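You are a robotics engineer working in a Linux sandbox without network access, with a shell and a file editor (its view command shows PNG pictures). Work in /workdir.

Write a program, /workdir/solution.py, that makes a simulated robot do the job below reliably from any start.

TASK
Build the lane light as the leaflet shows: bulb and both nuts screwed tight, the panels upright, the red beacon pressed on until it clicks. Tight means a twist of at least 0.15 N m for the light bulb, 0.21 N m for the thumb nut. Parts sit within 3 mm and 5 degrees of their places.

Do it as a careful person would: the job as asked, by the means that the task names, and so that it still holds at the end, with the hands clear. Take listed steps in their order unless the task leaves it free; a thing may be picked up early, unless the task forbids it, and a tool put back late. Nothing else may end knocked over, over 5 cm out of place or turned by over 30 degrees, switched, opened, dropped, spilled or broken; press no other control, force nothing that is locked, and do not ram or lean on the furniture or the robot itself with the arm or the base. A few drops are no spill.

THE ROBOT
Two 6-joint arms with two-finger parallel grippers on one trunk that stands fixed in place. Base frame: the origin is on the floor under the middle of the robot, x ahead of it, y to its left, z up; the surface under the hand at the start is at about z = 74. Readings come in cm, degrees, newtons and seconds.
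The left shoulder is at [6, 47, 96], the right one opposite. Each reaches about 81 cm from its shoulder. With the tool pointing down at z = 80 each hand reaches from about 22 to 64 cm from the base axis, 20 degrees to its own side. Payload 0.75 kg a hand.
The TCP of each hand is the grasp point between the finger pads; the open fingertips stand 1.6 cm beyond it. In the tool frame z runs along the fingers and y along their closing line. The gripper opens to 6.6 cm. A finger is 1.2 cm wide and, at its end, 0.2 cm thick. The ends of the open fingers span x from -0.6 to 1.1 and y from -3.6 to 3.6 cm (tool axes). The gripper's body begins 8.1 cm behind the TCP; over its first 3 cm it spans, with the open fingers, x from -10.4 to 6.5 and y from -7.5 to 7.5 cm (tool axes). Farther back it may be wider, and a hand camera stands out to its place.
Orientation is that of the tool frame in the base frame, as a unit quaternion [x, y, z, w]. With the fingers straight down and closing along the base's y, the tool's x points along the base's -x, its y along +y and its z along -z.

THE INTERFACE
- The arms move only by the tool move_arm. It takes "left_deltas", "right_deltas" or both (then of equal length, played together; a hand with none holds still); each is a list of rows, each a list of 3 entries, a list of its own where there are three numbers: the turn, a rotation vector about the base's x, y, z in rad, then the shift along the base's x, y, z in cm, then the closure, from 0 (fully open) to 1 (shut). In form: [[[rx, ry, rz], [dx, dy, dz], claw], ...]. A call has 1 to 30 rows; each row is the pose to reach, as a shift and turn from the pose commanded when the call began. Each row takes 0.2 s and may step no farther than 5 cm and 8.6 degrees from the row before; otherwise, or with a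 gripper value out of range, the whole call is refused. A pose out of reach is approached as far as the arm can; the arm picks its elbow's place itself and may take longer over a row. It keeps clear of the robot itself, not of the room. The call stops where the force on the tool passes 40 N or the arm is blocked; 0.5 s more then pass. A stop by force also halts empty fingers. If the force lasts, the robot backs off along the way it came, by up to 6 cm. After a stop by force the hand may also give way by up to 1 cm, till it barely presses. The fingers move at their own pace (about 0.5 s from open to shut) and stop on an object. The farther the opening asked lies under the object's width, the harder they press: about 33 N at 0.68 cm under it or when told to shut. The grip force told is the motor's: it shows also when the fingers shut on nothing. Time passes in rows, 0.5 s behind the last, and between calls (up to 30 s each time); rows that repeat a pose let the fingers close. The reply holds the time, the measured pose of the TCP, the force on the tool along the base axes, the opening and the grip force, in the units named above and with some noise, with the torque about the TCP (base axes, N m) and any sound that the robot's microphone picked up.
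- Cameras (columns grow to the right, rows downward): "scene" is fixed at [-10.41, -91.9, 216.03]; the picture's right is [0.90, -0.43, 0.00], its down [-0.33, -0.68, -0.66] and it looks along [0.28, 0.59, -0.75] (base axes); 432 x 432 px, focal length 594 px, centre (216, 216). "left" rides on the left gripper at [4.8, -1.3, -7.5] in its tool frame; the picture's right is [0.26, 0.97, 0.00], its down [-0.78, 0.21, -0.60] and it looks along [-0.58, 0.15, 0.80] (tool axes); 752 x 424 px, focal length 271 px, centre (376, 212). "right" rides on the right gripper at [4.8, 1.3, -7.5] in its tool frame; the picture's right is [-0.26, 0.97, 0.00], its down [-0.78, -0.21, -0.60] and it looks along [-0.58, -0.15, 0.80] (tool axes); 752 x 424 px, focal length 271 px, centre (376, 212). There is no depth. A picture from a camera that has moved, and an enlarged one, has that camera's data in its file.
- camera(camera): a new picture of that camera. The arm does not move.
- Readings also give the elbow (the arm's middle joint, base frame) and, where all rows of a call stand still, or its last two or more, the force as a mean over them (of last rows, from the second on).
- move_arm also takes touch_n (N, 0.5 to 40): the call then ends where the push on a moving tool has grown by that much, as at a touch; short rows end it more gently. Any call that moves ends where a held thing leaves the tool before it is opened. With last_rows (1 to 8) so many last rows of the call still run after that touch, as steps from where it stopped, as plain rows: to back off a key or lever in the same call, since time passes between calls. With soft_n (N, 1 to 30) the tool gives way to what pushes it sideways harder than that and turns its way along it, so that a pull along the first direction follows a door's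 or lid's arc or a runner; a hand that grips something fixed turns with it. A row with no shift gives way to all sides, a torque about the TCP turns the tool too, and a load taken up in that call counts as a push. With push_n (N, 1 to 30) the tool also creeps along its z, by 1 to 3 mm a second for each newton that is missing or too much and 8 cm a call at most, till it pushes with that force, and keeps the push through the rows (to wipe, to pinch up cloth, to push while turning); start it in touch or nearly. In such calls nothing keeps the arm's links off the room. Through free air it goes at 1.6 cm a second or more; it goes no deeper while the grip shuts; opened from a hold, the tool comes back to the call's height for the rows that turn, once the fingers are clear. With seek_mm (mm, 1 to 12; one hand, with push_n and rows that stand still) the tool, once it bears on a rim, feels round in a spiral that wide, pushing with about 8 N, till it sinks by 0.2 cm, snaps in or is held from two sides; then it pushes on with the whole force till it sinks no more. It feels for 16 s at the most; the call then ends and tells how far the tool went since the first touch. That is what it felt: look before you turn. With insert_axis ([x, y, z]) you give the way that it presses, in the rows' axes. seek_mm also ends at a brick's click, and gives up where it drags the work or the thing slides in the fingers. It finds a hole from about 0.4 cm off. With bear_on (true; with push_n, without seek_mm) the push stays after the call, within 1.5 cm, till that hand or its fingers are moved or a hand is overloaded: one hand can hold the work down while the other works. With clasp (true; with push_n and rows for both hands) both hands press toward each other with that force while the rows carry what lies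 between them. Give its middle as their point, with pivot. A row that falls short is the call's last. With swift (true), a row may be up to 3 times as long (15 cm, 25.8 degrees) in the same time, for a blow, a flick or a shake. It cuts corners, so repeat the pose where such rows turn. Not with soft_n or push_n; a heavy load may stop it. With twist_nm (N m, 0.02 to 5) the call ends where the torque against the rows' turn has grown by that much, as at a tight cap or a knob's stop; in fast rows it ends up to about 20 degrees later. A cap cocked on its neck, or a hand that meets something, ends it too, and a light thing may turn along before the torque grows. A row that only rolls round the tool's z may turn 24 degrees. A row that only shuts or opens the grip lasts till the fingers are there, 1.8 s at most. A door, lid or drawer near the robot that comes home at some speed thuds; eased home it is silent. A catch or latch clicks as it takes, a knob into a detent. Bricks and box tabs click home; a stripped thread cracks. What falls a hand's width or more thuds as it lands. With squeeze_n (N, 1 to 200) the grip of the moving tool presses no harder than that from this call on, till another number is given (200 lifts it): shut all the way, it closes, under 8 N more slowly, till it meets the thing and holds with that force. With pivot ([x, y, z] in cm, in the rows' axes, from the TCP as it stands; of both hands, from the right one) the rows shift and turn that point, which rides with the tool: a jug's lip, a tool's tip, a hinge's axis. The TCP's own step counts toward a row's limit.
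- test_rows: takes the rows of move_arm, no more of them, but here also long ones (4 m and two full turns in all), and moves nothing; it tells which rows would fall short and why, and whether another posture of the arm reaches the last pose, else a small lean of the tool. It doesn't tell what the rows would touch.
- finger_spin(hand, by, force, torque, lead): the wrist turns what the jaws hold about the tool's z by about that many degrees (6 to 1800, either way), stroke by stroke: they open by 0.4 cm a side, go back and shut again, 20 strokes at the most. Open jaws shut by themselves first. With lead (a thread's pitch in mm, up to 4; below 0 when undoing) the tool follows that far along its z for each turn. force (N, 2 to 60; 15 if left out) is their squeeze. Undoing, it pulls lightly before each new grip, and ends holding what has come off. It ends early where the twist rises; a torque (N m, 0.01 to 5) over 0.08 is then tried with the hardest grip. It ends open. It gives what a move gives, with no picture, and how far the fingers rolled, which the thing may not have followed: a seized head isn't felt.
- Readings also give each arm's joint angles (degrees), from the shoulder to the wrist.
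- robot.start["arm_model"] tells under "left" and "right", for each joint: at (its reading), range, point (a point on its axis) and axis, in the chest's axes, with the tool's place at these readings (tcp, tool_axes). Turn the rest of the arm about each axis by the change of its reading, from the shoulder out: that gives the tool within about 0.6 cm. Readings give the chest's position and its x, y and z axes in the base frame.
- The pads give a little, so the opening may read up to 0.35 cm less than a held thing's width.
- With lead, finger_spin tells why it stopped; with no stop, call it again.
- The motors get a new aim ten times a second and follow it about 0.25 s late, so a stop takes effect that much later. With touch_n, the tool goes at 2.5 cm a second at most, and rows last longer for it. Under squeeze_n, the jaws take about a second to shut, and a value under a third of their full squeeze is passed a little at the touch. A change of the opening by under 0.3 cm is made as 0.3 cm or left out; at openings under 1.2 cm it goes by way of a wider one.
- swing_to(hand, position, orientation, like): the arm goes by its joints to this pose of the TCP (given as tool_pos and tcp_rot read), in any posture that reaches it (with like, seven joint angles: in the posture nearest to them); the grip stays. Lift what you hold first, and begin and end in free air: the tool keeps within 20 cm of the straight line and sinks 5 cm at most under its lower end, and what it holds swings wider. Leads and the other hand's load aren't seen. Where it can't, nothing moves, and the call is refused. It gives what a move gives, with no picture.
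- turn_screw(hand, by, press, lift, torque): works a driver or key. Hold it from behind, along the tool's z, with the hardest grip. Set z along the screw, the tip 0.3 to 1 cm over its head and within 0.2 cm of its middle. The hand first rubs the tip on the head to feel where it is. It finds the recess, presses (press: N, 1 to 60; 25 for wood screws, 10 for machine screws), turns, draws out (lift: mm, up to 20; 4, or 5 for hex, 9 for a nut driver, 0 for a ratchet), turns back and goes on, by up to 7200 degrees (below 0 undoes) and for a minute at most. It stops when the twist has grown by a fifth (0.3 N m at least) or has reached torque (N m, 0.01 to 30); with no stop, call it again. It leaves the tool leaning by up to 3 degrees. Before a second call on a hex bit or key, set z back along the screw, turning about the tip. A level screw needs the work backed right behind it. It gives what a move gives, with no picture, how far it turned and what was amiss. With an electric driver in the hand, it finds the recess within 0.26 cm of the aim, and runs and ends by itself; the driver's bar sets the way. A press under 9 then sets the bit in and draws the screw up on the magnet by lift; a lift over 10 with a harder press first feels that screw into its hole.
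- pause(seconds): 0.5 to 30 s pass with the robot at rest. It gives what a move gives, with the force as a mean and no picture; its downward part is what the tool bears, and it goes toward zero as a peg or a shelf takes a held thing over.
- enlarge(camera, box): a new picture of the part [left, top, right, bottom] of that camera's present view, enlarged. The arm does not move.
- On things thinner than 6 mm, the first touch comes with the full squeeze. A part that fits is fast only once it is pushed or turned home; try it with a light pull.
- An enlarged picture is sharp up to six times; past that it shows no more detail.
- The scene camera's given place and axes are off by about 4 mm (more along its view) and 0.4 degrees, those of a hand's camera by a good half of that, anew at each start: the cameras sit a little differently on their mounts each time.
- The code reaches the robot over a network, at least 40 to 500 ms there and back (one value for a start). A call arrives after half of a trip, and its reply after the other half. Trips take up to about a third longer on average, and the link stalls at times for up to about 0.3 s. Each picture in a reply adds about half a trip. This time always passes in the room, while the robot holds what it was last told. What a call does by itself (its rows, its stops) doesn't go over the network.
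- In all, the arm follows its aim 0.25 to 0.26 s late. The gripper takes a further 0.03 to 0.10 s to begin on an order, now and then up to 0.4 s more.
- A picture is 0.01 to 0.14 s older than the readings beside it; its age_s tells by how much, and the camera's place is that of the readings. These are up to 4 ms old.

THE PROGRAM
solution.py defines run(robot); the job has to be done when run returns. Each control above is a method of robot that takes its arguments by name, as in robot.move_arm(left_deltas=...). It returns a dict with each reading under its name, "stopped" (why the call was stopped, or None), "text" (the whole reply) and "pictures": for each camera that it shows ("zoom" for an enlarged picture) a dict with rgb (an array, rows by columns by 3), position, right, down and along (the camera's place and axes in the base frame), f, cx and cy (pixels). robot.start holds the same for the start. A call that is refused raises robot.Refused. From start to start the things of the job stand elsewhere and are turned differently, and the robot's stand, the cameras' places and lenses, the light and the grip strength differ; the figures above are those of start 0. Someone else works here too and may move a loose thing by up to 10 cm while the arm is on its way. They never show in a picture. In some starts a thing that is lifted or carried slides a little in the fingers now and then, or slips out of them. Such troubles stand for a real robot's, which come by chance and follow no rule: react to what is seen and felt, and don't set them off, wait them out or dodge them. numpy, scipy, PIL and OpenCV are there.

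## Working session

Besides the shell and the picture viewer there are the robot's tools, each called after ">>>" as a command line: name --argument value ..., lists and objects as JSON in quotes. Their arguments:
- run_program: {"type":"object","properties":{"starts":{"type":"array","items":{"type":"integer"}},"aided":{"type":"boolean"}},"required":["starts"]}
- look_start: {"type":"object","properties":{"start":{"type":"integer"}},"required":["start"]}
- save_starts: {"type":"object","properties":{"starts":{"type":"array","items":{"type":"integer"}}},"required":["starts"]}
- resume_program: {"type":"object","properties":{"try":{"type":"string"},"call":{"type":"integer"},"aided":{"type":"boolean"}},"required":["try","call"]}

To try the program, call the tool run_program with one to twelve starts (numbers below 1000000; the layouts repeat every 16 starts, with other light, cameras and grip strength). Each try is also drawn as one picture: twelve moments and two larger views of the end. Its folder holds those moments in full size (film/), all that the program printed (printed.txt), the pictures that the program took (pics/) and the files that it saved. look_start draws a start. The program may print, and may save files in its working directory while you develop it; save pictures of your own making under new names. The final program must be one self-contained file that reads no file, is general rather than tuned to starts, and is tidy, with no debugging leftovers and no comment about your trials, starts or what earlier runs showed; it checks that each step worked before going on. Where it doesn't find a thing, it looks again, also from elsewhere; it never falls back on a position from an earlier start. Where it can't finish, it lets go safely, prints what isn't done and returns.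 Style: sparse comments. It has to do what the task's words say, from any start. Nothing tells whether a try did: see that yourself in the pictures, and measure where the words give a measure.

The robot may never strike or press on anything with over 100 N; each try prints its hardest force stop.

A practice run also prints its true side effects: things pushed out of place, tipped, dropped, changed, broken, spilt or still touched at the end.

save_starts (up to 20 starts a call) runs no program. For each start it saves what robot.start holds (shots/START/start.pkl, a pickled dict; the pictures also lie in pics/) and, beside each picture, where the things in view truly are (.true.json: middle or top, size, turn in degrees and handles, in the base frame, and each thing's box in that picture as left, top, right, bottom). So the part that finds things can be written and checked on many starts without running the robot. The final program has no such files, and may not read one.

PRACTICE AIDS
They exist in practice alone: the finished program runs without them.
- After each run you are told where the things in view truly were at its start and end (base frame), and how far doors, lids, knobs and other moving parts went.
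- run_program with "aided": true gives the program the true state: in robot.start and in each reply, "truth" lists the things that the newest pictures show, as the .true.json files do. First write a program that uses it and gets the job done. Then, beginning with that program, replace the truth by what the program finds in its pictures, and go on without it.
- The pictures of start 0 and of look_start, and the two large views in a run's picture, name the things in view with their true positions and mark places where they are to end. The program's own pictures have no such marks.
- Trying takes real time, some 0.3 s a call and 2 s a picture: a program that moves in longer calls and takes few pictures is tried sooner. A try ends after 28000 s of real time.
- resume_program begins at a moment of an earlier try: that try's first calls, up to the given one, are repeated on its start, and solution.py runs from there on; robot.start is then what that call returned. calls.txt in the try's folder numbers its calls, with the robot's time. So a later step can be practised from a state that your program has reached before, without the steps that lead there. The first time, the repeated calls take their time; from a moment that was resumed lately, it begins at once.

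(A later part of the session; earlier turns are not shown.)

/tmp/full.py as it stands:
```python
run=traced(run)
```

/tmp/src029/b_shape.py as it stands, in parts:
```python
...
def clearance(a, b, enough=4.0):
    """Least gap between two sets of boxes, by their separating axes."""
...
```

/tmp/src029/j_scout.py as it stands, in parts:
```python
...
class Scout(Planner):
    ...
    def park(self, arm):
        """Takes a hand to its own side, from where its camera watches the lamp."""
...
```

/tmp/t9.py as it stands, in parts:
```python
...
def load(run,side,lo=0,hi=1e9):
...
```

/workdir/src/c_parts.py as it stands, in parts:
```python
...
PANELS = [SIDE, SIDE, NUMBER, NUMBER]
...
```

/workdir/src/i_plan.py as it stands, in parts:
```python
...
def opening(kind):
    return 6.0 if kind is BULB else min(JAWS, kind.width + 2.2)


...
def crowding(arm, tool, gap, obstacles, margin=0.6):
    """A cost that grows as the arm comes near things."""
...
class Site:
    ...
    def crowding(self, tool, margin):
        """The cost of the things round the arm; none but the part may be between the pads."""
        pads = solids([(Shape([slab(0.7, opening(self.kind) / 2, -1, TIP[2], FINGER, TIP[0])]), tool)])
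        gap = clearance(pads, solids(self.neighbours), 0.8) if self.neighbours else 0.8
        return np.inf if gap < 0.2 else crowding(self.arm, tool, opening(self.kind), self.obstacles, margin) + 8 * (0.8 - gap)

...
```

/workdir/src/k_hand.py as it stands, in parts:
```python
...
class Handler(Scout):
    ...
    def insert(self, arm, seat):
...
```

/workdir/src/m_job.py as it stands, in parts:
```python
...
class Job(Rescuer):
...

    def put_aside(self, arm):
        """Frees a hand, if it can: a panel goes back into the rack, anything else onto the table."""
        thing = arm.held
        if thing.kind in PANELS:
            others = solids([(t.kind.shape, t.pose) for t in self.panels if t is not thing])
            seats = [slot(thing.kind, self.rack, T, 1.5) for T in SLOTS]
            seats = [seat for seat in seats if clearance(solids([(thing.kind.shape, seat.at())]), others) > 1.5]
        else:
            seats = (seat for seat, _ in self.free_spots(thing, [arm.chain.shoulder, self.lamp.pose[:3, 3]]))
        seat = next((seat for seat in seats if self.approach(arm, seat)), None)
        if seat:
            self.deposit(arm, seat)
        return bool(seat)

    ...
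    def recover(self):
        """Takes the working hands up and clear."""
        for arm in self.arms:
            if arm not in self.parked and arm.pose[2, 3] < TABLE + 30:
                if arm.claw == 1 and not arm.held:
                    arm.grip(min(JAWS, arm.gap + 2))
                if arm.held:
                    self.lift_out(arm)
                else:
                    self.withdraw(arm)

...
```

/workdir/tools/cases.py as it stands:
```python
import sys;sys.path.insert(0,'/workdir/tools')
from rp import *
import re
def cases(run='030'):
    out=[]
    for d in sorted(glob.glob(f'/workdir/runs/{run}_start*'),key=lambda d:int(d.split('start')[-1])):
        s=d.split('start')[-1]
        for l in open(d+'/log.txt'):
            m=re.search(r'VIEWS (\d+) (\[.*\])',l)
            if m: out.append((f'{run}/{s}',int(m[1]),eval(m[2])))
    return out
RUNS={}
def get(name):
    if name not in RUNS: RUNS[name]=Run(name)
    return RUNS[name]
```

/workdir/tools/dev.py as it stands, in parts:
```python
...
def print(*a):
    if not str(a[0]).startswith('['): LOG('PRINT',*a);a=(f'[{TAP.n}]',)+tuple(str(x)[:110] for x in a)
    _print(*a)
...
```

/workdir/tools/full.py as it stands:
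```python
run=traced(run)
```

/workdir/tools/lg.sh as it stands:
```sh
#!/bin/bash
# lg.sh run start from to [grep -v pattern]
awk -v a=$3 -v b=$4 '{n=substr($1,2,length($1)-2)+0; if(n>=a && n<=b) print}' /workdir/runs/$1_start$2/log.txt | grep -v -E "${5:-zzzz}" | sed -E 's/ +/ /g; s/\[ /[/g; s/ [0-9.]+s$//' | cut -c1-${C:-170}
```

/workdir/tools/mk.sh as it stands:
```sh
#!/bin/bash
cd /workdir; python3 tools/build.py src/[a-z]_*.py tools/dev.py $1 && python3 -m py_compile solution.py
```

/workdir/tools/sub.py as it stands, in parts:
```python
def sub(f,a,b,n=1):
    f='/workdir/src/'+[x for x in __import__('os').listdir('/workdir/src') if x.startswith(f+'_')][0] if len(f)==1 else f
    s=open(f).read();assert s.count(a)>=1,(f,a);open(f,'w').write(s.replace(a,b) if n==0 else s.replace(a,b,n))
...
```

```bash
cd /workdir && C=150 tools/lg.sh 033 0 30 700 "see|edge|send|straight|settle|find|plan|watch|travel|grip .*6.6" | head -130
```

```text
[39] grip left (0,) gap 0.30 33.10
[41] pick side panel in hand [-0.02 0. -0.02 -0.08 0.03 -0.03]
[41] DROP side panel 2
[43] PRINT setback: the side panel slipped out of the fingers
[44] grip left (2.0,) gap 2.00 0.00
[45] STEP side panel t=60
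[59] relocate FOUND side panel [30.97 34.49 75.4 ] lean 103 TRUE [30.5, 34.9, 75.4] tilt 103
[60] salvage none
[60] salvage none
[60] salvage none
[60] salvage none
[60] salvage none
[60] salvage none
[69] grip left (0,) gap 0.30 33.10
[71] pick side panel in hand [-0.01 -0. -0.03 -0.11 0.13 0.01]
[71] DROP side panel 1
[73] PRINT setback: the side panel slipped out of the fingers
[74] grip left (2.0,) gap 2.00 0.10
[75] STEP side panel t=112
[89] relocate FOUND side panel [38.45 40.5 79.95] lean 6 TRUE [38.0, 40.9, 79.9] tilt 5
[90] salvage none
[90] salvage none
[90] salvage none
[90] salvage none
[90] salvage none
[90] salvage none
[99] grip left (0,) gap 0.30 33.00
[101] pick side panel in hand [-0.04 0. -0.07 -0.05 0.21 -0.07]
[119] sink to 9.70 got 9.70 F [-0.5 0.5 1.1]
[126] sink to 2.50 got 2.24 F [0.5 0.5 1.7]
[128] grip left (2.6,) gap 2.59 0.00
[132] check side panel [-0.02 8.33 0.05 -0.33 -0.6 ]
[132] STEP side panel t=188
[133] salvage none
[133] salvage none
[133] salvage none
[133] salvage none
[133] salvage none
[133] salvage left 14.1 at [4.18 -0.92 1.88] z [-0.58 0.64 0.5 ] way [-0.08 0.34 0.94]
[152] shove side panel [28.52 37.34 75.38] lean 103 TRUE [27.9, 37.6, 75.4] tilt 102
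[152] salvage left 13.6 at [4.18 -0.92 1.88] z [-0.58 0.64 0.5 ] way [-0.08 0.34 0.94]
[177] grip left (0,) gap 0.00 26.00
[178] grip left (2.6,) gap 2.59 0.10
[178] PRINT setback: the side panel was not gripped
[179] STEP side panel t=267
[181] salvage left 13.7 at [-4.08 -0.82 3.93] z [0.65 0.72 -0.26] way [0.04 -0.39 0.92]
[181] salvage left 13.7 at [-4.08 -0.82 3.93] z [0.65 0.72 -0.26] way [0.04 -0.39 0.92]
[181] salvage left 13.7 at [-4.08 -0.82 3.93] z [0.65 0.72 -0.26] way [0.04 -0.39 0.92]
[193] grip left (0,) gap 1.48 33.20
[195] pick side panel in hand [-0.44 2.48 0.9 -46.33 -1.27 -13.17]
[199] examine side panel [35.07 14.02 105.44] lean 71 TRUE [34.5, 14.5, 105.2] tilt 71 grip at [-4.41 -0.04 3.71] z [0.94 0. -0.34]
[218] sink to 9.70 got 9.48 F [0.7 1.2 1.2]
[222] sink to 2.50 got 8.34 F [-6.9 6.9 11.5]
[223] shake (1.0,)
[224] sink to 2.50 got 8.30 F [-17.3 16.9 23.2]
[225] !! row 3 (left hand): the force on the tool passed its limit at 41 N (the readings are from after the stop) []
[225] shake (1.7,)
[226] sink to 2.50 got 8.32 F [-13.8 12.8 19.6]
[245] sink to 9.70 got 9.62 F [-1.2 3.7 1.7]
[249] sink to 2.50 got 8.38 F [-5. 6.1 10. ]
[250] shake (1.0,)
[251] sink to 2.50 got 8.38 F [-19.3 19.8 24.7]
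[252] !! row 2 (left hand): the force on the tool passed its limit at 42 N (the readings are from after the stop) []
[252] shake (1.7,)
[253] sink to 2.50 got 8.36 F [-16.4 14.4 20.2]
[271] sink to 9.70 got 9.46 F [-0.2 -0.1 0.2]
[275] sink to 2.50 got 8.40 F [-8.1 7.4 12. ]
[276] shake (1.0,)
[277] sink to 2.50 got 8.38 F [-15.2 13.8 24.3]
[278] shake (1.7,)
[279] sink to 2.50 got 8.38 F [-14.8 15.1 23.5]
[296] sink to 9.70 got 9.54 F [-0.4 0.8 1. ]
[300] sink to 2.50 got 8.40 F [-5.2 6.4 13.4]
[301] shake (1.0,)
[302] sink to 2.50 got 8.37 F [-15.6 16.1 23.6]
[303] !! row 3 (left hand): the force on the tool passed its limit at 42 N (the readings are from after the stop) []
[303] shake (1.7,)
[304] sink to 2.50 got 8.41 F [-13.1 12. 18.6]
[326] sink to 9.70 got 9.61 F [-0.3 0.8 0.9]
[330] sink to 2.50 got 8.40 F [-6.6 6.3 12.1]
[331] shake (1.0,)
[332] sink to 2.50 got 8.39 F [-13.3 15.5 25.8]
[333] !! row 3 (left hand): the force on the tool passed its limit at 40 N (the readings are from after the stop) []
[333] shake (1.7,)
[334] sink to 2.50 got 8.38 F [-14.8 13.5 18.8]
[335] PRINT setback: the side panel did not go in
[337] STEP side panel t=473
[356] sink to 9.70 got 9.60 F [-1. 2.1 0.8]
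[360] sink to 2.50 got 8.46 F [-5.8 6.7 10.8]
[361] shake (1.0,)
[362] sink to 2.50 got 8.44 F [-10.5 10.6 22.6]
[363] shake (1.7,)
[364] sink to 2.50 got 8.43 F [-13.8 14.4 22.8]
[384] sink to 9.70 got 9.37 F [-1.5 2.5 1.1]
[388] sink to 2.50 got 8.52 F [-9.4 9.6 15.6]
[389] shake (1.0,)
[390] sink to 2.50 got 8.47 F [-12.8 11.4 23.8]
[391] shake (1.7,)
[392] sink to 2.50 got 8.50 F [-14. 15.7 21.7]
[417] sink to 9.70 got 9.58 F [-2. 2.7 1.4]
[421] sink to 2.50 got 8.44 F [-6.1 5.5 8.6]
[422] shake (1.0,)
[423] sink to 2.50 got 8.45 F [-14.2 14.9 24.4]
[424] shake (1.7,)
[425] sink to 2.50 got 8.44 F [-10.5 9.2 22.5]
[441] sink to 9.70 got 9.50 F [-0.2 3.1 1.2]
[445] sink to 2.50 got 8.55 F [-5.9 7.5 12.6]
[446] shake (1.0,)
[447] sink to 2.50 got 8.55 F [-11.8 14.1 23.6]
[448] shake (1.7,)
[449] sink to 2.50 got 8.56 F [-9.6 8.1 22. ]
[455] PRINT setback: the side panel has turned in the fingers
[457] STEP side panel t=603
[471] grip right (0,) gap 0.30 33.10
[473] grip left (2.6,) gap 2.59 0.20
[476] pick side panel in hand [0.17 0. -0.1 0.37 0.03 0.2 ]
[476] pass_over side panel [42.61 -6.91 101.95] lean 28 TRUE [41.6, -6.5, 101.5] tilt 31 by right at [1.6 -0.07 9.8 ] z [-0.5 0.01 -0.87]
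[476] regrip True
[487] grip left (0,) gap 0.30 32.80
[489] grip right (2.6,) gap 2.59 0.10
[493] pick side panel in hand [0.07 -0.01 0.08 0.01 -0.21 -0.05]
[493] pass_over side panel [30.79 -6.1 99.13] lean 11 TRUE [30.1, -5.9, 98.9] tilt 11 by left at [-2.98 0. 10.44] z [0.5 0. -0.87]
[493] regrip True
[511] sink to 9.70 got 9.51 F [0.2 -1.4 0.6]
[518] sink to 2.50 got 2.13 F [-0.5 -0.6 1.5]
[520] grip left (2.6,) gap 2.59 0.10
[524] check side panel [-0. -8.26 0.01 -0.34 -0.56]
[524] STEP number panel t=700
[535] grip left (0,) gap 0.30 32.70
[537] pick number panel in hand [-0.09 0. -0. 0.55 -0.01 0.42]
```

```bash
cd /workdir && C=150 tools/lg.sh 033 7 30 700 "see|edge|send|straight|settle|find|plan|watch|travel|grip .*6.6|salvage none" | head -50; echo; C=150 tools/lg.sh 033 13 30 700 "see|edge|send|settle|find|plan|watch|travel|grip .*6.6|salvage none" | head -100
```

```text
[39] grip left (0,) gap 0.31 24.10
[41] pick side panel in hand [-0.05 0. -0.11 -0.23 0.1 -0.08]
[41] DROP side panel 2
[43] PRINT setback: the side panel slipped out of the fingers
[44] grip left (2.0,) gap 2.00 0.00
[45] STEP side panel t=68
[59] relocate FOUND side panel [32.18 52.22 75.35] lean 103 TRUE [31.4, 52.7, 75.4] tilt 103
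[70] grip left (0,) gap 0.31 23.90
[72] pick side panel in hand [-0.01 -0. -0.06 -0.3 0.2 -0.01]
[72] DROP side panel 0
[74] PRINT setback: the side panel slipped out of the fingers
[75] grip left (2.0,) gap 2.00 0.10
[76] STEP side panel t=121
[90] relocate FOUND side panel [40.88 48.23 79.9 ] lean 5 TRUE [40.1, 48.8, 79.9] tilt 5
[100] grip left (0,) gap 0.30 24.20
[102] pick side panel in hand [0.04 -0. -0.03 -0.24 -0.07 0.01]
[122] sink to 9.70 got 9.71 F [0.7 1.1 0.1]
[129] sink to 2.50 got 2.32 F [0.2 -0.1 1.6]
[131] grip left (2.6,) gap 2.60 0.00
[135] check side panel [0.05 8.34 0.06 -0.1 -0.64]
[135] STEP side panel t=206
[159] shove side panel [33.38 56.04 75.29] lean 103 TRUE [32.5, 56.4, 75.4] tilt 102
[159] salvage left 15.2 at [-4.21 -0.95 3.29] z [0.65 0.72 0.26] way [-0.04 -0.39 0.92]
[185] shove side panel [34.84 59.65 75.24] lean 102 TRUE [33.9, 60.0, 75.3] tilt 102
[185] salvage left 14.3 at [-3.53 0.95 0.44] z [0.26 -0.72 0.65] way [-0.04 -0.39 0.92]
[185] PRINT setback: no hand can get at the side panel
[186] STEP side panel t=318
[187] salvage left 14.3 at [-3.53 0.95 0.44] z [0.26 -0.72 0.65] way [-0.04 -0.39 0.92]
[187] PRINT setback: no hand can get at the side panel
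[187] STEP side panel t=318
[188] salvage left 14.3 at [-3.53 0.95 0.44] z [0.26 -0.72 0.65] way [-0.04 -0.39 0.92]
[188] PRINT setback: no hand can get at the side panel
[188] STEP side panel t=318
[189] salvage left 14.3 at [-3.53 0.95 0.44] z [0.26 -0.72 0.65] way [-0.04 -0.39 0.92]
[189] PRINT setback: no hand can get at the side panel
[189] STEP side panel t=318
[190] salvage left 14.3 at [-3.53 0.95 0.44] z [0.26 -0.72 0.65] way [-0.04 -0.39 0.92]
[190] PRINT setback: no hand can get at the side panel
[190] STEP side panel t=318
[191] salvage left 14.3 at [-3.53 0.95 0.44] z [0.26 -0.72 0.65] way [-0.04 -0.39 0.92]
[191] PRINT setback: no hand can get at the side panel
[191] STEP side panel t=318
[192] salvage left 14.3 at [-3.53 0.95 0.44] z [0.26 -0.72 0.65] way [-0.04 -0.39 0.92]
[192] PRINT setback: no hand can get at the side panel
[192] GAVE UP
[194] end: sim 344.30 real 335.55 cpu 89.91

[31] STEP side panel t=38
[36] straight left [0.01 0.08 -0.14 0.22 0.2 0.29] F [1.1 0.6 1.1]
[39] straight left [0.01 -0.04 -0.06 -0.05 0.01 -0.1 ] F [-2.5 1.1 1.9]
[41] straight left [-0.09 -0.03 -0.09 0.16 -0.04 0.23] F [0.5 0.4 2.3]
[43] grip left (0,) gap 0.31 32.80
[44] straight left [0.03 0.03 -0.2 0.14 0.28 0.59] F [1.6 -0.5 -3. ]
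[45] pick side panel in hand [-0.14 -0.01 0.01 -0.22 -0.45 -0.36]
[45] DROP side panel 2
[47] PRINT setback: the side panel slipped out of the fingers
[48] grip left (2.0,) gap 1.99 0.00
[49] straight left [0.05 0.1 0.09 -0.39 -0.29 -0.16] F [1. -0.4 -2.7]
[49] STEP side panel t=66
[65] relocate FOUND side panel [40.73 23.74 79.9 ] lean 6 TRUE [41.0, 23.7, 79.9] tilt 5
[70] straight left [-0.16 0.04 -0.21 -0.05 -0.09 -0.03] F [0.5 0.9 2.2]
[73] straight left [-0.05 0.07 -0.08 0.15 -0.15 0.4 ] F [-2.7 1.1 0.1]
[75] straight left [-0.06 -0.1 0.09 -0.02 -0.31 -0.3 ] F [-2.1 0.4 1.2]
[77] grip left (0,) gap 0.27 32.60
[78] straight left [-0.09 0.06 -0.16 0.18 0.29 0.16] F [-0.1 -0.3 -3.8]
[79] pick side panel in hand [0.08 -0. 0.03 -0.27 0.17 -0.29]
[88] straight left [0.06 -0.29 0.16 -0.54 -0.32 -0.33] F [3.3 -9.5 0.3]
[96] straight left [0.09 -0.07 -0.21 -0.11 -0.04 0.03] F [2.3 -9.1 1.2]
[97] straight left [0.09 -0.06 -0.23 -0.14 -0.11 0.02] F [3.6 -8.9 -0.2]
[98] straight left [0.1 -0.06 -0.29 -0.08 -0.16 -0.02] F [3.1 -8.9 1.3]
[98] sink to 9.70 got 9.30 F [3.1 -8.9 1.3]
[102] straight left [0.04 -0.06 0.07 -0.09 -0.31 0.05] F [2.5 -7.1 -0.1]
[103] straight left [0.1 -0.03 -0.42 0.03 -0.26 0.1 ] F [-0.1 0.4 1.2]
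[104] straight left [0.15 0.02 -0.4 0.21 -0.07 0.12] F [0.2 1.1 2.6]
[105] straight left [0.18 0.01 0.21 0.21 -0.26 0.36] F [-5.6 9. 9.4]
[106] straight left [0.22 0.02 1.01 -0.11 -1.09 0.34] F [-7.5 9.4 20. ]
[106] sink to 0.00 got 0.81 F [-7.5 9.4 20. ]
[108] grip left (2.6,) gap 2.57 0.20
[109] straight left [0.22 -0.27 -0.16 -0.29 -0.03 -0.09] F [-0.2 -1. -2.5]
[112] check side panel [-0. -8.27 0.05 -0.22 -0.46]
[112] STEP side panel t=172
[117] straight left [0.07 0.01 -0.07 0.24 0.03 -0.08] F [-0.2 0.5 1.7]
[119] straight left [-0.06 -0.07 -0.02 0.28 0.21 -0.03] F [0.2 -0.7 1.5]
[121] straight left [-0.02 0.01 -0.07 -0.18 -0.08 0.06] F [0. -0.9 1.8]
[123] grip left (0,) gap 0.27 33.30
[124] straight left [0.08 0.06 -0.09 -0.18 0.07 -0.19] F [0.8 0. -3.4]
[125] pick side panel in hand [0.09 -0. -0.04 0. 0.34 0.02]
[125] DROP side panel 3
[127] PRINT setback: the side panel slipped out of the fingers
[128] grip left (2.0,) gap 1.99 0.00
[129] straight left [0.03 -0.04 0.09 0.03 -0.05 -0.09] F [1.4 -0.6 -1.8]
[129] STEP side panel t=200
[144] relocate FOUND side panel [39.92 22.88 76.14] lean 90 TRUE [40.1, 22.7, 76.2] tilt 90
[145] salvage left 5.3 at [-1.88 0.91 10.42] z [0. -0.74 -0.67] way [-0. -0.41 0.91]
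[145] salvage left 5.3 at [-1.88 0.91 10.42] z [0. -0.74 -0.67] way [-0. -0.41 0.91]
[145] salvage left 5.3 at [-1.88 0.91 10.42] z [0. -0.74 -0.67] way [-0. -0.41 0.91]
[148] straight left [-0.13 -0.03 0.07 0.18 0.19 0.25] F [0.3 0.2 1.4]
[151] straight left [0.07 0.11 0.12 -0. 0.32 -0.22] F [-1.5 1.6 1.6]
[153] straight left [0.13 -0.09 -0.03 -0.16 -0.22 0.11] F [-0.6 2.1 2. ]
[155] grip left (0,) gap 1.60 33.60
[156] straight left [0.1 0.17 -0.09 0.26 0.2 0.16] F [-0.5 -0.4 -3.3]
[157] pick side panel in hand [0.01 7.13 2.97 -48.34 0.54 0.05]
[158] !! row 13 (left hand): the held thing left the tool []
[158] PRINT setback: the side panel slipped out of the fingers
[159] grip left (2.0,) gap 1.99 0.00
[160] straight left [0.27 -0.38 0.8 -0.61 -0.74 -0.19] F [1.1 -0.6 -1.6]
[160] STEP side panel t=258
[174] relocate FOUND side panel [26.54 18.07 74.14] lean 90 TRUE [26.7, 18.0, 74.2] tilt 90
[179] straight left [-0.01 -0.04 -0.07 0.36 0.19 0.32] F [-1.2 3.3 8.8]
[180] straight left [0.24 -0.18 0.07 -0.09 -0.04 0.28] F [2.2 -2.6 -1.5]
[181] straight left [0.16 0.02 0.06 -0.15 0.01 -0.01] F [-1.2 3.8 1.1]
[182] straight left [0.18 -0.01 0. -0.02 -0.06 -0.03] F [-0.1 -2. -2.4]
[197] shove side panel [26.44 20.93 74.14] lean 90 TRUE [26.7, 20.8, 74.2] tilt 90
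[200] straight left [0.01 -0.02 -0.06 0.17 -0.19 -0.02] F [-1.1 0.3 5.5]
[201] straight left [0.04 -0.24 0.06 -0.27 -0.49 0.03] F [2.2 -3.4 -1.4]
[202] straight left [0.43 0.85 -0.08 0.91 0.26 1.38] F [-3.1 13. 14. ]
[203] straight left [-0. -0.1 -0.11 0.02 -0.23 -0.03] F [0.6 -0.3 -3.1]
[218] shove side panel [26.18 23.84 74.2 ] lean 91 TRUE [26.4, 23.7, 74.2] tilt 90
[221] straight left [-0.3 0.09 -0.06 0.1 -0. 0.03] F [0. 0.5 1.1]
[222] straight left [-0.09 0.13 0.06 0.22 -0.2 0.14] F [-1. 2.1 2.5]
[223] straight left [0.06 -0.12 -0.02 -0.11 -0.14 -0.05] F [2.3 -2. -3. ]
[224] straight left [0.07 -0.02 -0.06 -0.02 -0.14 -0.05] F [-0.1 0.1 -3.3]
[239] shove side panel [26.63 20.91 74.2 ] lean 91 TRUE [26.8, 20.8, 74.2] tilt 90
[242] straight left [-0.11 -0.06 0.17 -0.02 0.13 0.03] F [-1.2 2.9 1.5]
[246] !! row 6 (left hand): the force on the tool passed its limit at 45 N (the readings are from after the stop) []
[246] straight left [-0.39 4.8 -0. 1.88 1.3 2.76] F [-0.4 -0.2 0.7]
[247] straight left [0.21 -0.25 0.14 -0.26 -0.28 -0.05] F [1.3 -1.4 -2.5]
[248] straight left [0.27 -0.27 0.07 -0.54 -0.06 -0.19] F [0.4 0.8 -3.3]
[262] shove side panel [26.64 20.92 74.19] lean 91 TRUE [26.8, 20.8, 74.2] tilt 90
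[266] straight left [-0.08 0.01 0.12 0.14 -0.15 0.04] F [0.7 -0.6 1.6]
[268] straight left [-0. 0.99 -0.03 0.67 0.22 0.19] F [-5. 11. 13.4]
[269] straight left [-0.09 -0.11 -0.02 -0.44 -0.56 0.2 ] F [1.1 -3.2 -1. ]
[270] straight left [-0.17 0.04 -0.17 -0.48 -0.18 -0.03] F [0.5 -0.1 -3.2]
[284] shove side panel [27.08 18.78 74.17] lean 91 TRUE [27.2, 18.6, 74.2] tilt 90
[289] straight left [-0.21 -0.02 -0.04 0.43 -0.01 0.24] F [-0.3 0.3 3.3]
[290] straight left [0.23 -0.05 -0.03 -0.03 -0.41 -0.1 ] F [2.6 -3.1 -2.2]
[291] straight left [-0.05 -0. 0.04 -0.05 -0.18 0.17] F [-2.7 2.6 0.6]
[292] straight left [-0.04 -0.05 -0.06 0.08 0.02 -0.2 ] F [0.8 0.6 -2.7]
[307] shove side panel [24.29 17.99 74.23] lean 92 TRUE [24.4, 17.9, 74.2] tilt 90
[310] !! row 3 (left hand): the force on the tool passed its limit at 40 N (the readings are from after the stop) []
[310] straight left [-0.03 0.29 -0.1 0.44 0.52 0.06] F [-0.3 0.3 0.5]
[312] straight left [0.24 -0.65 0.4 -1.16 -0.69 0.07] F [2.8 -2.7 -2. ]
[313] straight left [0.12 -0.59 0.5 -0.99 -0.55 -0.15] F [-1.5 3.3 0.6]
[314] straight left [0.21 -0.57 0.54 -0.91 -0.69 0.12] F [-0.3 0.4 -1.9]
[329] shove side panel [24.31 18.01 74.11] lean 90 TRUE [24.4, 17.9, 74.2] tilt 90
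[332] straight left [0.04 -0.06 -0.02 -0.2 -0.27 0.01] F [-1.1 1.3 8.4]
[333] straight left [-0.02 -0.13 -0. -0.32 -0.27 -0.05] F [2.3 -2.9 -2. ]
```

```bash
cd /workdir && ls runs/033_start7 | grep -v "^v" ; ls runs/033_start7/film runs/033_start13/film; cat tools/v.py
```

```text
calls.txt
film
film.png
log.pkl
log.txt
pics
printed.txt
solution.py
runs/033_start13/film:
00_0s.png
01_41s.png
02_84s.png
03_140s.png
04_196s.png
05_285s.png
06_364s.png
07_498s.png
08_578s.png
09_674s.png
10_744s.png
11_753s.png

runs/033_start7/film:
00_0s.png
01_26s.png
02_46s.png
03_75s.png
04_95s.png
05_118s.png
06_152s.png
07_191s.png
08_234s.png
09_300s.png
10_324s.png
11_344s.png
#!/usr/bin/env python3
# usage: v.py run n a-b nr ... (overlay if present, else raw picture); env S=scale
import sys;sys.path.insert(0,'/workdir/tools')
from rp import *
R=Run(sys.argv[1]);d=R.d;ims=[];ns=[]
for a in sys.argv[2:]:
    if '-' in a: x,y=map(int,a.split('-'));ns+=[str(i) for i in range(x,y+1)]
    else: ns.append(a)
for n in ns:
    raw=n.endswith('r');n=int(n.rstrip('r'))
    if n not in R.files: continue
    f=([] if raw else glob.glob(f'{d}/v{n:04d}_*.jpg')) or [R.files[n]]
    im=cv2.imread(f[0]);cv2.putText(im,f"{n} {R.calls[n][2]['camera']}",(4,18),0,.7,(255,0,255),2);ims.append(im)
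W=int(os.environ.get('W',1940));sc=float(os.environ.get('S',1));rows=[[]]
for im in ims:
    im=cv2.resize(im,None,fx=sc,fy=sc,interpolation=cv2.INTER_AREA if sc<1 else cv2.INTER_CUBIC)
    if sum(i.shape[1] for i in rows[-1])+im.shape[1]>W: rows.append([])
    rows[-1].append(im)
h=max(i.shape[0] for r in rows for i in r);M=np.zeros((h*len(rows),max(sum(i.shape[1] for i in r) for r in rows),3),np.uint8)
for k,r in enumerate(rows):
    x=0
    for i in r: M[k*h:k*h+i.shape[0],x:x+i.shape[1]]=i;x+=i.shape[1]
cv2.imwrite('/tmp/m.png',M)
```

```bash
cd /workdir && S=0.6 tools/v.py 033/7 56-59 158 159 184 185; cat tools/sv.py; cat /tmp/b.py
```

```text
# salvage feasibility for fallen poses of run 030, moved onto other layouts
import sys;sys.path.insert(0,'/workdir/tools')
from cases import *
from pl import world
def poses():
    if os.path.exists('/workdir/tools/rel.pkl'): return pickle.load(open('/workdir/tools/rel.pkl','rb'))
    found=pickle.load(open('/workdir/tools/found.pkl','rb'));out=[]
    for name,k,ns in cases():
        if (name,k) not in found: continue
        R=get(name);j,_,_=R.at(ns[2]);th=j.things[k];T=found[name,k];c=apply(T,th.kind.shape.middle)
        tr=[t for n in ns for t in R.calls[n][3]['truth'] if t['name']==th.kind.name];tr=min(tr,key=lambda t:norm(t['centre']-c))
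        if norm(tr['centre']-c)<1: out.append((name,k,inv(j.rack.pose)@T))
    pickle.dump(out,open('/workdir/tools/rel.pkl','wb'));return out
def setup(n,k,T,twin=True):
    j=world(n);th=j.things[k];Z=np.zeros((6,6))
    j.bulb.put(j.lamp,j.seats[BULB][0].home,Z);j.bulb.fitted=j.bulb.known=True
    if th.kind is NUMBER:
        for t,s in zip(j.panels[:2],j.seats[SIDE]): t.put(j.lamp,s.home,Z);t.fitted=True
    th.put(None,j.rack.pose@T,Z);return j,th
def one(i):
    name,k,T=P[i];out=[]
    for n in (0,1,3,4,7,11,13):
        j,th=setup(n,k,T);t=time.time();c=j.salvage(th,j.seats[th.kind][0].early(2.5),th.pose)
        out.append(f'{c.cost:.1f}({time.time()-t:.0f}s)')
    C=apply(T,th.kind.shape.corners[[0,4,5,1]])
    return f'{i} {name} {k} lean {lean_of(T):.0f} {C.round(1).tolist()} '+' '.join(out)
P=poses()
if __name__=='__main__':
    from multiprocessing import Pool
    for s in Pool(2).imap(one,range(len(P))): print(s,flush=True)
import sys;sys.path.insert(0,'/workdir/tools')
from sv import *
class Stop(Exception): pass
for i,n in (1,0),(3,0),(3,7),(4,7),(6,1),(6,7),(8,0),(10,0),(13,7),(14,0),(14,3),(14,7):
    name,k,T=P[i];j,th=setup(n,k,T);t=time.time()
    def eng(arm):
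        import inspect
        b=inspect.stack()[1].frame.f_locals['best'];R=inv(j.rack.pose)
        print(i,n,'%.1f'%b[0],(R@b[2][1])[:3,3],'dir',R[:3,:3]@(b[2][2]-b[2][1])[:3,3],'z',(R@b[2][1])[:3,2],'%.0fs'%(time.time()-t));raise Stop
    j.engage=eng
    try: j.shove(th,j.seats[th.kind][0].early(2.5))
    except Stop: pass
    except Trouble as e: print(i,n,e)
```

View /tmp/m.png

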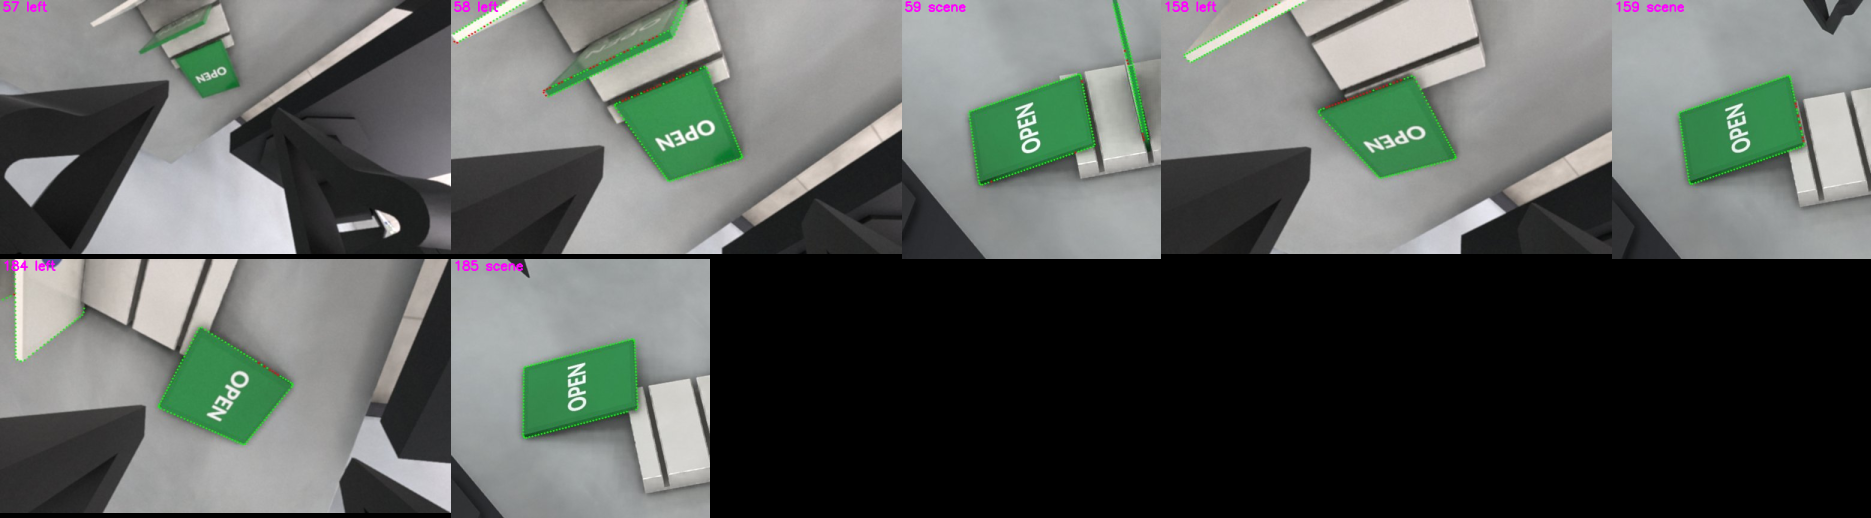

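```bash
cd /workdir && C=190 tools/lg.sh 033 13 145 160 "plan"; S=0.8 tools/v.py 033/13 147 150 152 157; python3 - <<'E'
import pickle
log=pickle.load(open('/workdir/runs/033_start13/log.pkl','rb'))[0]
for n,name,k,r in log[153:160]: print(n,name,r['left_finger_gap'],r['left_tool_pos'],r['left_ft_force'],len(k.get('left_deltas',[])))
E
```

```text
[145] salvage left 5.3 at [-1.88 0.91 10.42] z [0. -0.74 -0.67] way [-0. -0.41 0.91]
[145] salvage left 5.3 at [-1.88 0.91 10.42] z [0. -0.74 -0.67] way [-0. -0.41 0.91]
[145] salvage left 5.3 at [-1.88 0.91 10.42] z [0. -0.74 -0.67] way [-0. -0.41 0.91]
[146] travel left [30.19 20.18 80.74] miss [-0.03 -0.3 1.55 -0.11 -0.44 -0.06]
[147] see left side panel ok 85/91 [-0.19 0.44 -0.17 0.77 0.16 0.19]
[148] straight left [-0.13 -0.03 0.07 0.18 0.19 0.25] F [0.3 0.2 1.4]
[149] see left side panel ok 75/79 [-0.03 0.02 -0.07 0.08 -0.01 -0.09]
[150] edge [0.1 -0.06 0.1 -0.15 0.18 0.04]
[150] settle left None 1 [-0.51 -0.25 0.34 0.1 0.2 0.34] -> [0.1 -0.06 0.1 -0.15 0.18 0.04]
[151] straight left [0.07 0.11 0.12 -0. 0.32 -0.22] F [-1.5 1.6 1.6]
[152] see left side panel ok 65/72 [-0.02 0.04 -0.01 -0.03 0.06 0.04]
[153] straight left [0.13 -0.09 -0.03 -0.16 -0.22 0.11] F [-0.6 2.1 2. ]
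[154] edge [0.02 -0.03 0. -0.02 -0.02 0.24]
[154] settle left None 1 [-0.07 -0.18 0.07 -0.16 -0.22 0.11] -> [0.02 -0.03 0. -0.02 -0.02 0.24]
[155] send left 3 F [-2.4 1.9 5.9] T [0.16 -0.44 0.05] gap 1.60 [34.59 22.5 77.05] [34.82 16.52]
[155] grip left (0,) gap 1.60 33.60
[156] straight left [0.1 0.17 -0.09 0.26 0.2 0.16] F [-0.5 -0.4 -3.3]
[157] see left side panel ok 36/38 [0.11 0.06 -0.12 -0.73 0.04 -0.34]
[157] pick side panel in hand [0.01 7.13 2.97 -48.34 0.54 0.05]
[158] !! row 13 (left hand): the held thing left the tool []
[158] PRINT setback: the side panel slipped out of the fingers
[159] grip left (2.0,) gap 1.99 0.00
[160] straight left [0.27 -0.38 0.8 -0.61 -0.74 -0.19] F [1.1 -0.6 -1.6]
[160] STEP side panel t=258
154 move_arm 2.57 [34.01, 21.52, 76.7] [-1.7, 1.0, 0.2] 1
155 move_arm 1.6 [34.02, 21.45, 76.75] [-2.4, 1.9, 5.9] 3
156 move_arm 0.27 [34.34, 21.53, 84.82] [-0.5, -0.4, -3.3] 6Traceback (most recent call last):
  File "<stdin>", line 3, in <module>
KeyError: 'left_finger_gap'
```

View /tmp/m.png

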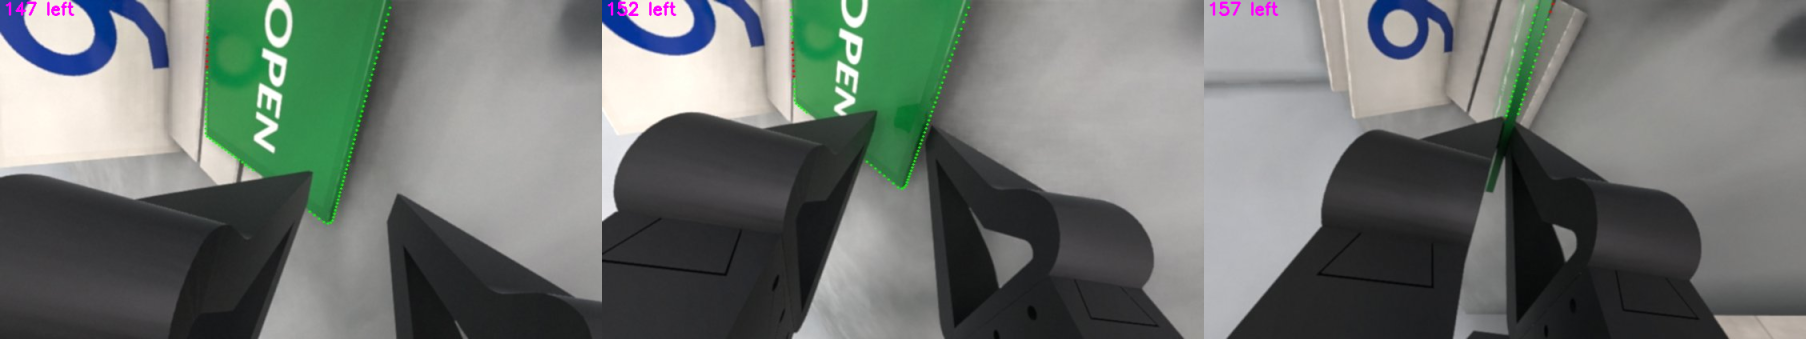

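```bash
cd /workdir && cat tools/rp.py tools/sub.py | head -70; python3 - <<'E'
import sys;sys.path.insert(0,'/workdir/tools')
from sub import *
sub('i','''        return np.inf if gap < 0.2 else crowding(self.arm, tool, opening(self.kind), self.obstacles, margin) + 8 * (0.8 - gap)''',
'''        if gap < 0.2 or self.kind in PANELS and clearance(pads, self.obstacles, 0) < -0.2:
            return np.inf
        return crowding(self.arm, tool, opening(self.kind), self.obstacles, margin) + 8 * (0.8 - gap)''')
E
python3 - <<'E'
import pickle
s=pickle.load(open('/workdir/runs/033_start7/log.pkl','rb'))[2]
print(s['arm_model']['left']['range'])
E
```

```text
import sys,pickle,json,glob,os,time
sys.path.insert(0,'/workdir/src')
exec('from '+sorted(os.path.basename(f)[:-3] for f in glob.glob('/workdir/src/?_*.py'))[-1]+' import *')
np.set_printoptions(precision=2,suppress=True,linewidth=200)
def six(d): return np.r_[d[:3], deg(d[3:])]
def sheet(ims,cols,name='/tmp/m.png',sc=1):
    h=max(i.shape[0] for i in ims);w=max(i.shape[1] for i in ims)
    M=np.zeros((h*((len(ims)+cols-1)//cols),w*cols,3),np.uint8)
    for n,i in enumerate(ims): M[n//cols*h:n//cols*h+i.shape[0],n%cols*w:n%cols*w+i.shape[1]]=i
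    if sc!=1: M=cv2.resize(M,None,fx=sc,fy=sc,interpolation=cv2.INTER_AREA)
    cv2.imwrite(name,M[...,::-1])
def overlay(pic, shape, T, others=(), im=None):
    if im is None: im = np.clip(pic.rgb * 1.25, 0, 255).astype(np.uint8).copy()
    e = Edges(pic, shape, T, others)
    if len(e.points) > 3:
        e.search(T, 3); r, w, _ = e.misfit(T, 1)
        for uv, a, b in zip(e.uv, r, w):
            cv2.circle(im, tuple(((uv - .5) * 16).astype(int).tolist()), 16, (0, 255, 0) if abs(a) < 1.3 and b > .02 else (255, 0, 0), -1, cv2.LINE_AA, 4)
    return im
def wire(pic,bodies,im,col=(255,255,0)):
    for shape,T in bodies:
        for m,h in zip(shape.middles,shape.halves):
            C=np.array(list(itertools.product((-1,1),repeat=3)));P=apply(T,m+h*C)
            if P[:,2].min()<2: continue
            uv=pic.pixel(P)
            for i in range(8):
                for k in range(i):
                    if (C[i]!=C[k]).sum()==1: cv2.line(im,tuple(uv[i].astype(int).tolist()),tuple(uv[k].astype(int).tolist()),col,1,cv2.LINE_AA)
    return im
class Run:
    def __init__(s,name):
        s.d=glob.glob('/workdir/runs/'+name.replace('/','*_start'))[-1]
        s.log,s.states,s.start=pickle.load(open(s.d+'/log.pkl','rb'))
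        fs=sorted((f for f in glob.glob(s.d+'/pics/*.png') if not os.path.basename(f).startswith('000_')),key=lambda f:int(os.path.basename(f).split('_')[0]))
        ns=[l[0] for l in s.log if l[1] in('camera','enlarge')]
        assert len(fs)>=len(ns),(len(fs),len(ns))
        s.files=dict(zip(ns,fs[len(fs)-len(ns):]));s.calls={l[0]:l for l in s.log}
    def origin(s):
        class F: start=s.start if 'arm_model' in s.start and len(s.start.get('pictures',()))==3 else pickle.load(open(glob.glob(s.d+'/ck_*.pkl')[0],'rb'))['start']
        return F
    def data(s,n):
        f=s.files[n];p={k:np.array(v) for k,v in json.load(open(f[:-3]+'json')).items()};p['rgb']=cv2.imread(f)[...,::-1].copy();return p
    def at(s,n):
        j=Job(s.origin());st=s.states[max(k for k in s.states if k<=n)]
        N=len(st['P']);j.belief.P=st['P'].astype(float) if N==len(j.belief.P) else np.pad(st['P'].astype(float),(0,len(j.belief.P)-N))
        for a,(q,e,gap,T,g) in zip(j.arms,st['arms']): a.q,a.errors,a.gap,a.eye.T,a.eye.gains=q,e,gap,T,g;a.absorb(0)
        j.scene.T,j.scene.gains=st['scene']
        for t,(k,f,p,T) in zip(j.things,st['things']): t.known,t.fitted,t.parent,t.T=k,f,None if p is None else j.belief.members[p],T
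        eye={'scene':j.scene,'left':j.arms[0].eye,'right':j.arms[1].eye}[s.calls[n][2]['camera']]
        return j,eye,Picture(s.data(n),eye.gains)
def sub(f,a,b,n=1):
    f='/workdir/src/'+[x for x in __import__('os').listdir('/workdir/src') if x.startswith(f+'_')][0] if len(f)==1 else f
    s=open(f).read();assert s.count(a)>=1,(f,a);open(f,'w').write(s.replace(a,b) if n==0 else s.replace(a,b,n))
def cut(f,a,b,new):
    """replace from the start of a up to (not including) b"""
    f='/workdir/src/'+[x for x in __import__('os').listdir('/workdir/src') if x.startswith(f+'_')][0] if len(f)==1 else f
    s=open(f).read();i=s.index(a);k=s.index(b,i) if b else len(s);open(f,'w').write(s[:i]+new+s[k:])
[[-175.0, 175.0], [-104.0, 70.0], [0.0, 0.0], [2.0, 178.0], [-175.0, 175.0], [-105.0, 126.0], [-175.0, 175.0]]
```

```bash
cd /workdir && python3 - <<'E'
import sys;sys.path.insert(0,'/workdir/tools')
from sub import *
sub('m','''    def put_aside(self, arm):
        """Frees a hand, if it can: a panel goes back into the rack, anything else onto the table."""
        thing = arm.held
        if thing.kind in PANELS:''','''    def put_aside(self, arm, racked=PANELS):
        """Frees a hand, if it can: a panel goes back into the rack, anything else onto the table."""
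        thing = arm.held
        if thing.kind in racked:''')
sub('m','''            if arm.held:
                self.put_aside(arm)
        for arm in self.arms:
            self.park(arm)''','''            if arm.held and not self.put_aside(arm):
                self.put_aside(arm, racked=())
        for arm in self.arms:
            self.park(arm)''')
E
tools/mk.sh tools/full.py && timeout 560 python3 tools/pl2.py 2>&1 | tail -20 | cut -c1-220
```

```text
(no output)
```

```bash
cd /workdir && cat tools/pl2.py; ps aux --sort=-%cpu | head -5 | cut -c1-150
```

```text
# offline dry run of the whole job's planning (choose + chains), with routes
import sys;sys.path.insert(0,'/workdir/tools')
from pl import *
YAW={1:18,15:206}
def dry(n,jit=0):
    j=world(n);L=j.lamp;out=[];rng=np.random.default_rng(jit)
    if n in YAW:
        j.bulb.lay(BULB.resting(*{1:(63.4,21.2),15:(63.7,9.7)}[n],YAW[n]))
    for t in j.things[:8]:
        if jit: t.T=shifted(t.T,np.r_[rng.normal(0,.4,2),0])
    j.refresh=lambda:0
    for kind in (BULB,*PANELS,ROOF,NUT,NUT,BEACON):
        if not all(t.known for t in j.things if t.kind is kind): continue
        t0=time.time();t,seat=j.choose(kind);c,b=j.plan(t,seat);s=''
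        for _ in range(6):
            if not b and c[-1].seat not in (None,seat) and c[-1].seat.target is None:
                s+=f'{show(c)}>>{c[0].seat.at()[:2,3]} ';t.lay(c[0].seat.at());c,b=j.plan(t,seat)
            if b:
                cb=min((j.plan(b[0],x,[(t.kind.shape,c[0].seat.at())])[0] for x in j.seats[b[0].kind]),key=price);s+=f'[{b[0].kind.name[:4]} {show(cb)}] '
                if np.isinf(price(cb)): break
                b[0].lay(cb[0].seat.at());c,b=j.plan(t,seat)
        dt=time.time()-t0
        out.append(f"{kind.name[:4]}{'*' if kind in PANELS and seat.rest else ''} {s}{show(c)}"+(f' {dt:.0f}s' if dt>8 else ''))
        t.put(L,seat.home,np.zeros((6,6)));t.fitted=True
    return f"{n} "+' | '.join(out)
if __name__=='__main__':
    from multiprocessing import Pool
    for s in Pool(2).starmap(dry,[(int(a),int(os.environ.get('J',0))) for a in sys.argv[1:]],1): print(s)
USER       PID %CPU %MEM    VSZ   RSS TTY      STAT START   TIME COMMAND
root         1  0.7  0.3  66236 13684 ?        S<Ll 06:03   0:32 /process_api --firecracker-init --addr 0.0.0.0:2024 --max-ws-buffer-size 32768 --bloc
root       462  0.4  0.0      0     0 ?        I    06:03   0:19 [kdamond.0]
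root      3165  0.0  0.0      0     0 ?        I    06:49   0:00 [kworker/0:0-virtio_vsock]
```

```bash
cd /workdir && timeout 570 python3 tools/pl2.py 0 1 3 4 7 11 13 15 2>&1 | tail -20 | cut -c1-260
```

```text
0 bulb l81(9.3) | side l6(2.2) | side l0(1.8) | numb l6(2.1) | numb l0(1.9) | roof r24(3.7)>[ 30. -15.] + l30(3.9) | thum l24(3.3) | thum l12(3.0) | beac r0(1.8)>[30. -9.] + l18(2.5)
1 bulb l77(3.2) 8s | side l24(4.1) | side l0(2.0) | numb l30(4.6) | numb l0(2.1) | roof [beac r24(3.3)>[51. -4.] + r30(4.2)] r30(4.7)>>[ 41.  -17.5] [thum l0(2.2)>[45. 36.] + l0(1.9)] r42(6.4)>[35. 16.] + l6(2.2) 35s | thum l36(5.1) | thum l0(1.9) | beac r24(3
3 bulb r54(6.6) | side l42(10.2) + r18(0.0) | side l24(4.0) | numb l24(7.6) | numb* l48(6.8) | roof r18(2.6) | thum r18(4.3) | thum r6(2.1) | beac r6(2.6)
4 bulb l72(6.9) | side l30(4.4) | side l0(2.0) | numb l18(3.4) | numb l0(2.0) | roof r36(5.0) | thum r30(4.1) 9s | thum l0(2.2) | beac r36(4.8)
7 bulb l72(7.5) | side l0(2.0) | side l6(1.8) | numb l0(2.0) | numb l6(1.9) | roof l30(3.7) | thum l30(5.9) 29s | thum r0(2.3)>[29. -0.] + l0(2.1) 15s | beac r6(2.1)>[31. -0.] + l6(1.9)
11 bulb r72(7.3) | side l12(10.6) + r42(0.0) | side l24(3.5) | numb* l54(7.9) | numb l18(3.9) | roof r24(3.5) | thum r36(4.5) | thum r24(3.6) | beac r24(3.6)
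13 bulb l54(7.0) | side l36(5.7) | side l0(1.8) | numb l18(3.0) | numb l6(2.0) | roof r18(2.6) | thum r30(4.8) | thum r18(3.4) | beac r18(3.2)
15 bulb l86(3.4) | side l18(2.7) | side l0(1.8) | numb l18(3.3) | numb l0(2.0) | roof r42(6.1)>[35. 15.] + l0(2.0) | thum r0(2.3)>[33. -7.] + l24(3.1) 19s | thum l24(4.6) | beac r0(1.8)>[35. -9.] + l24(2.9)
```

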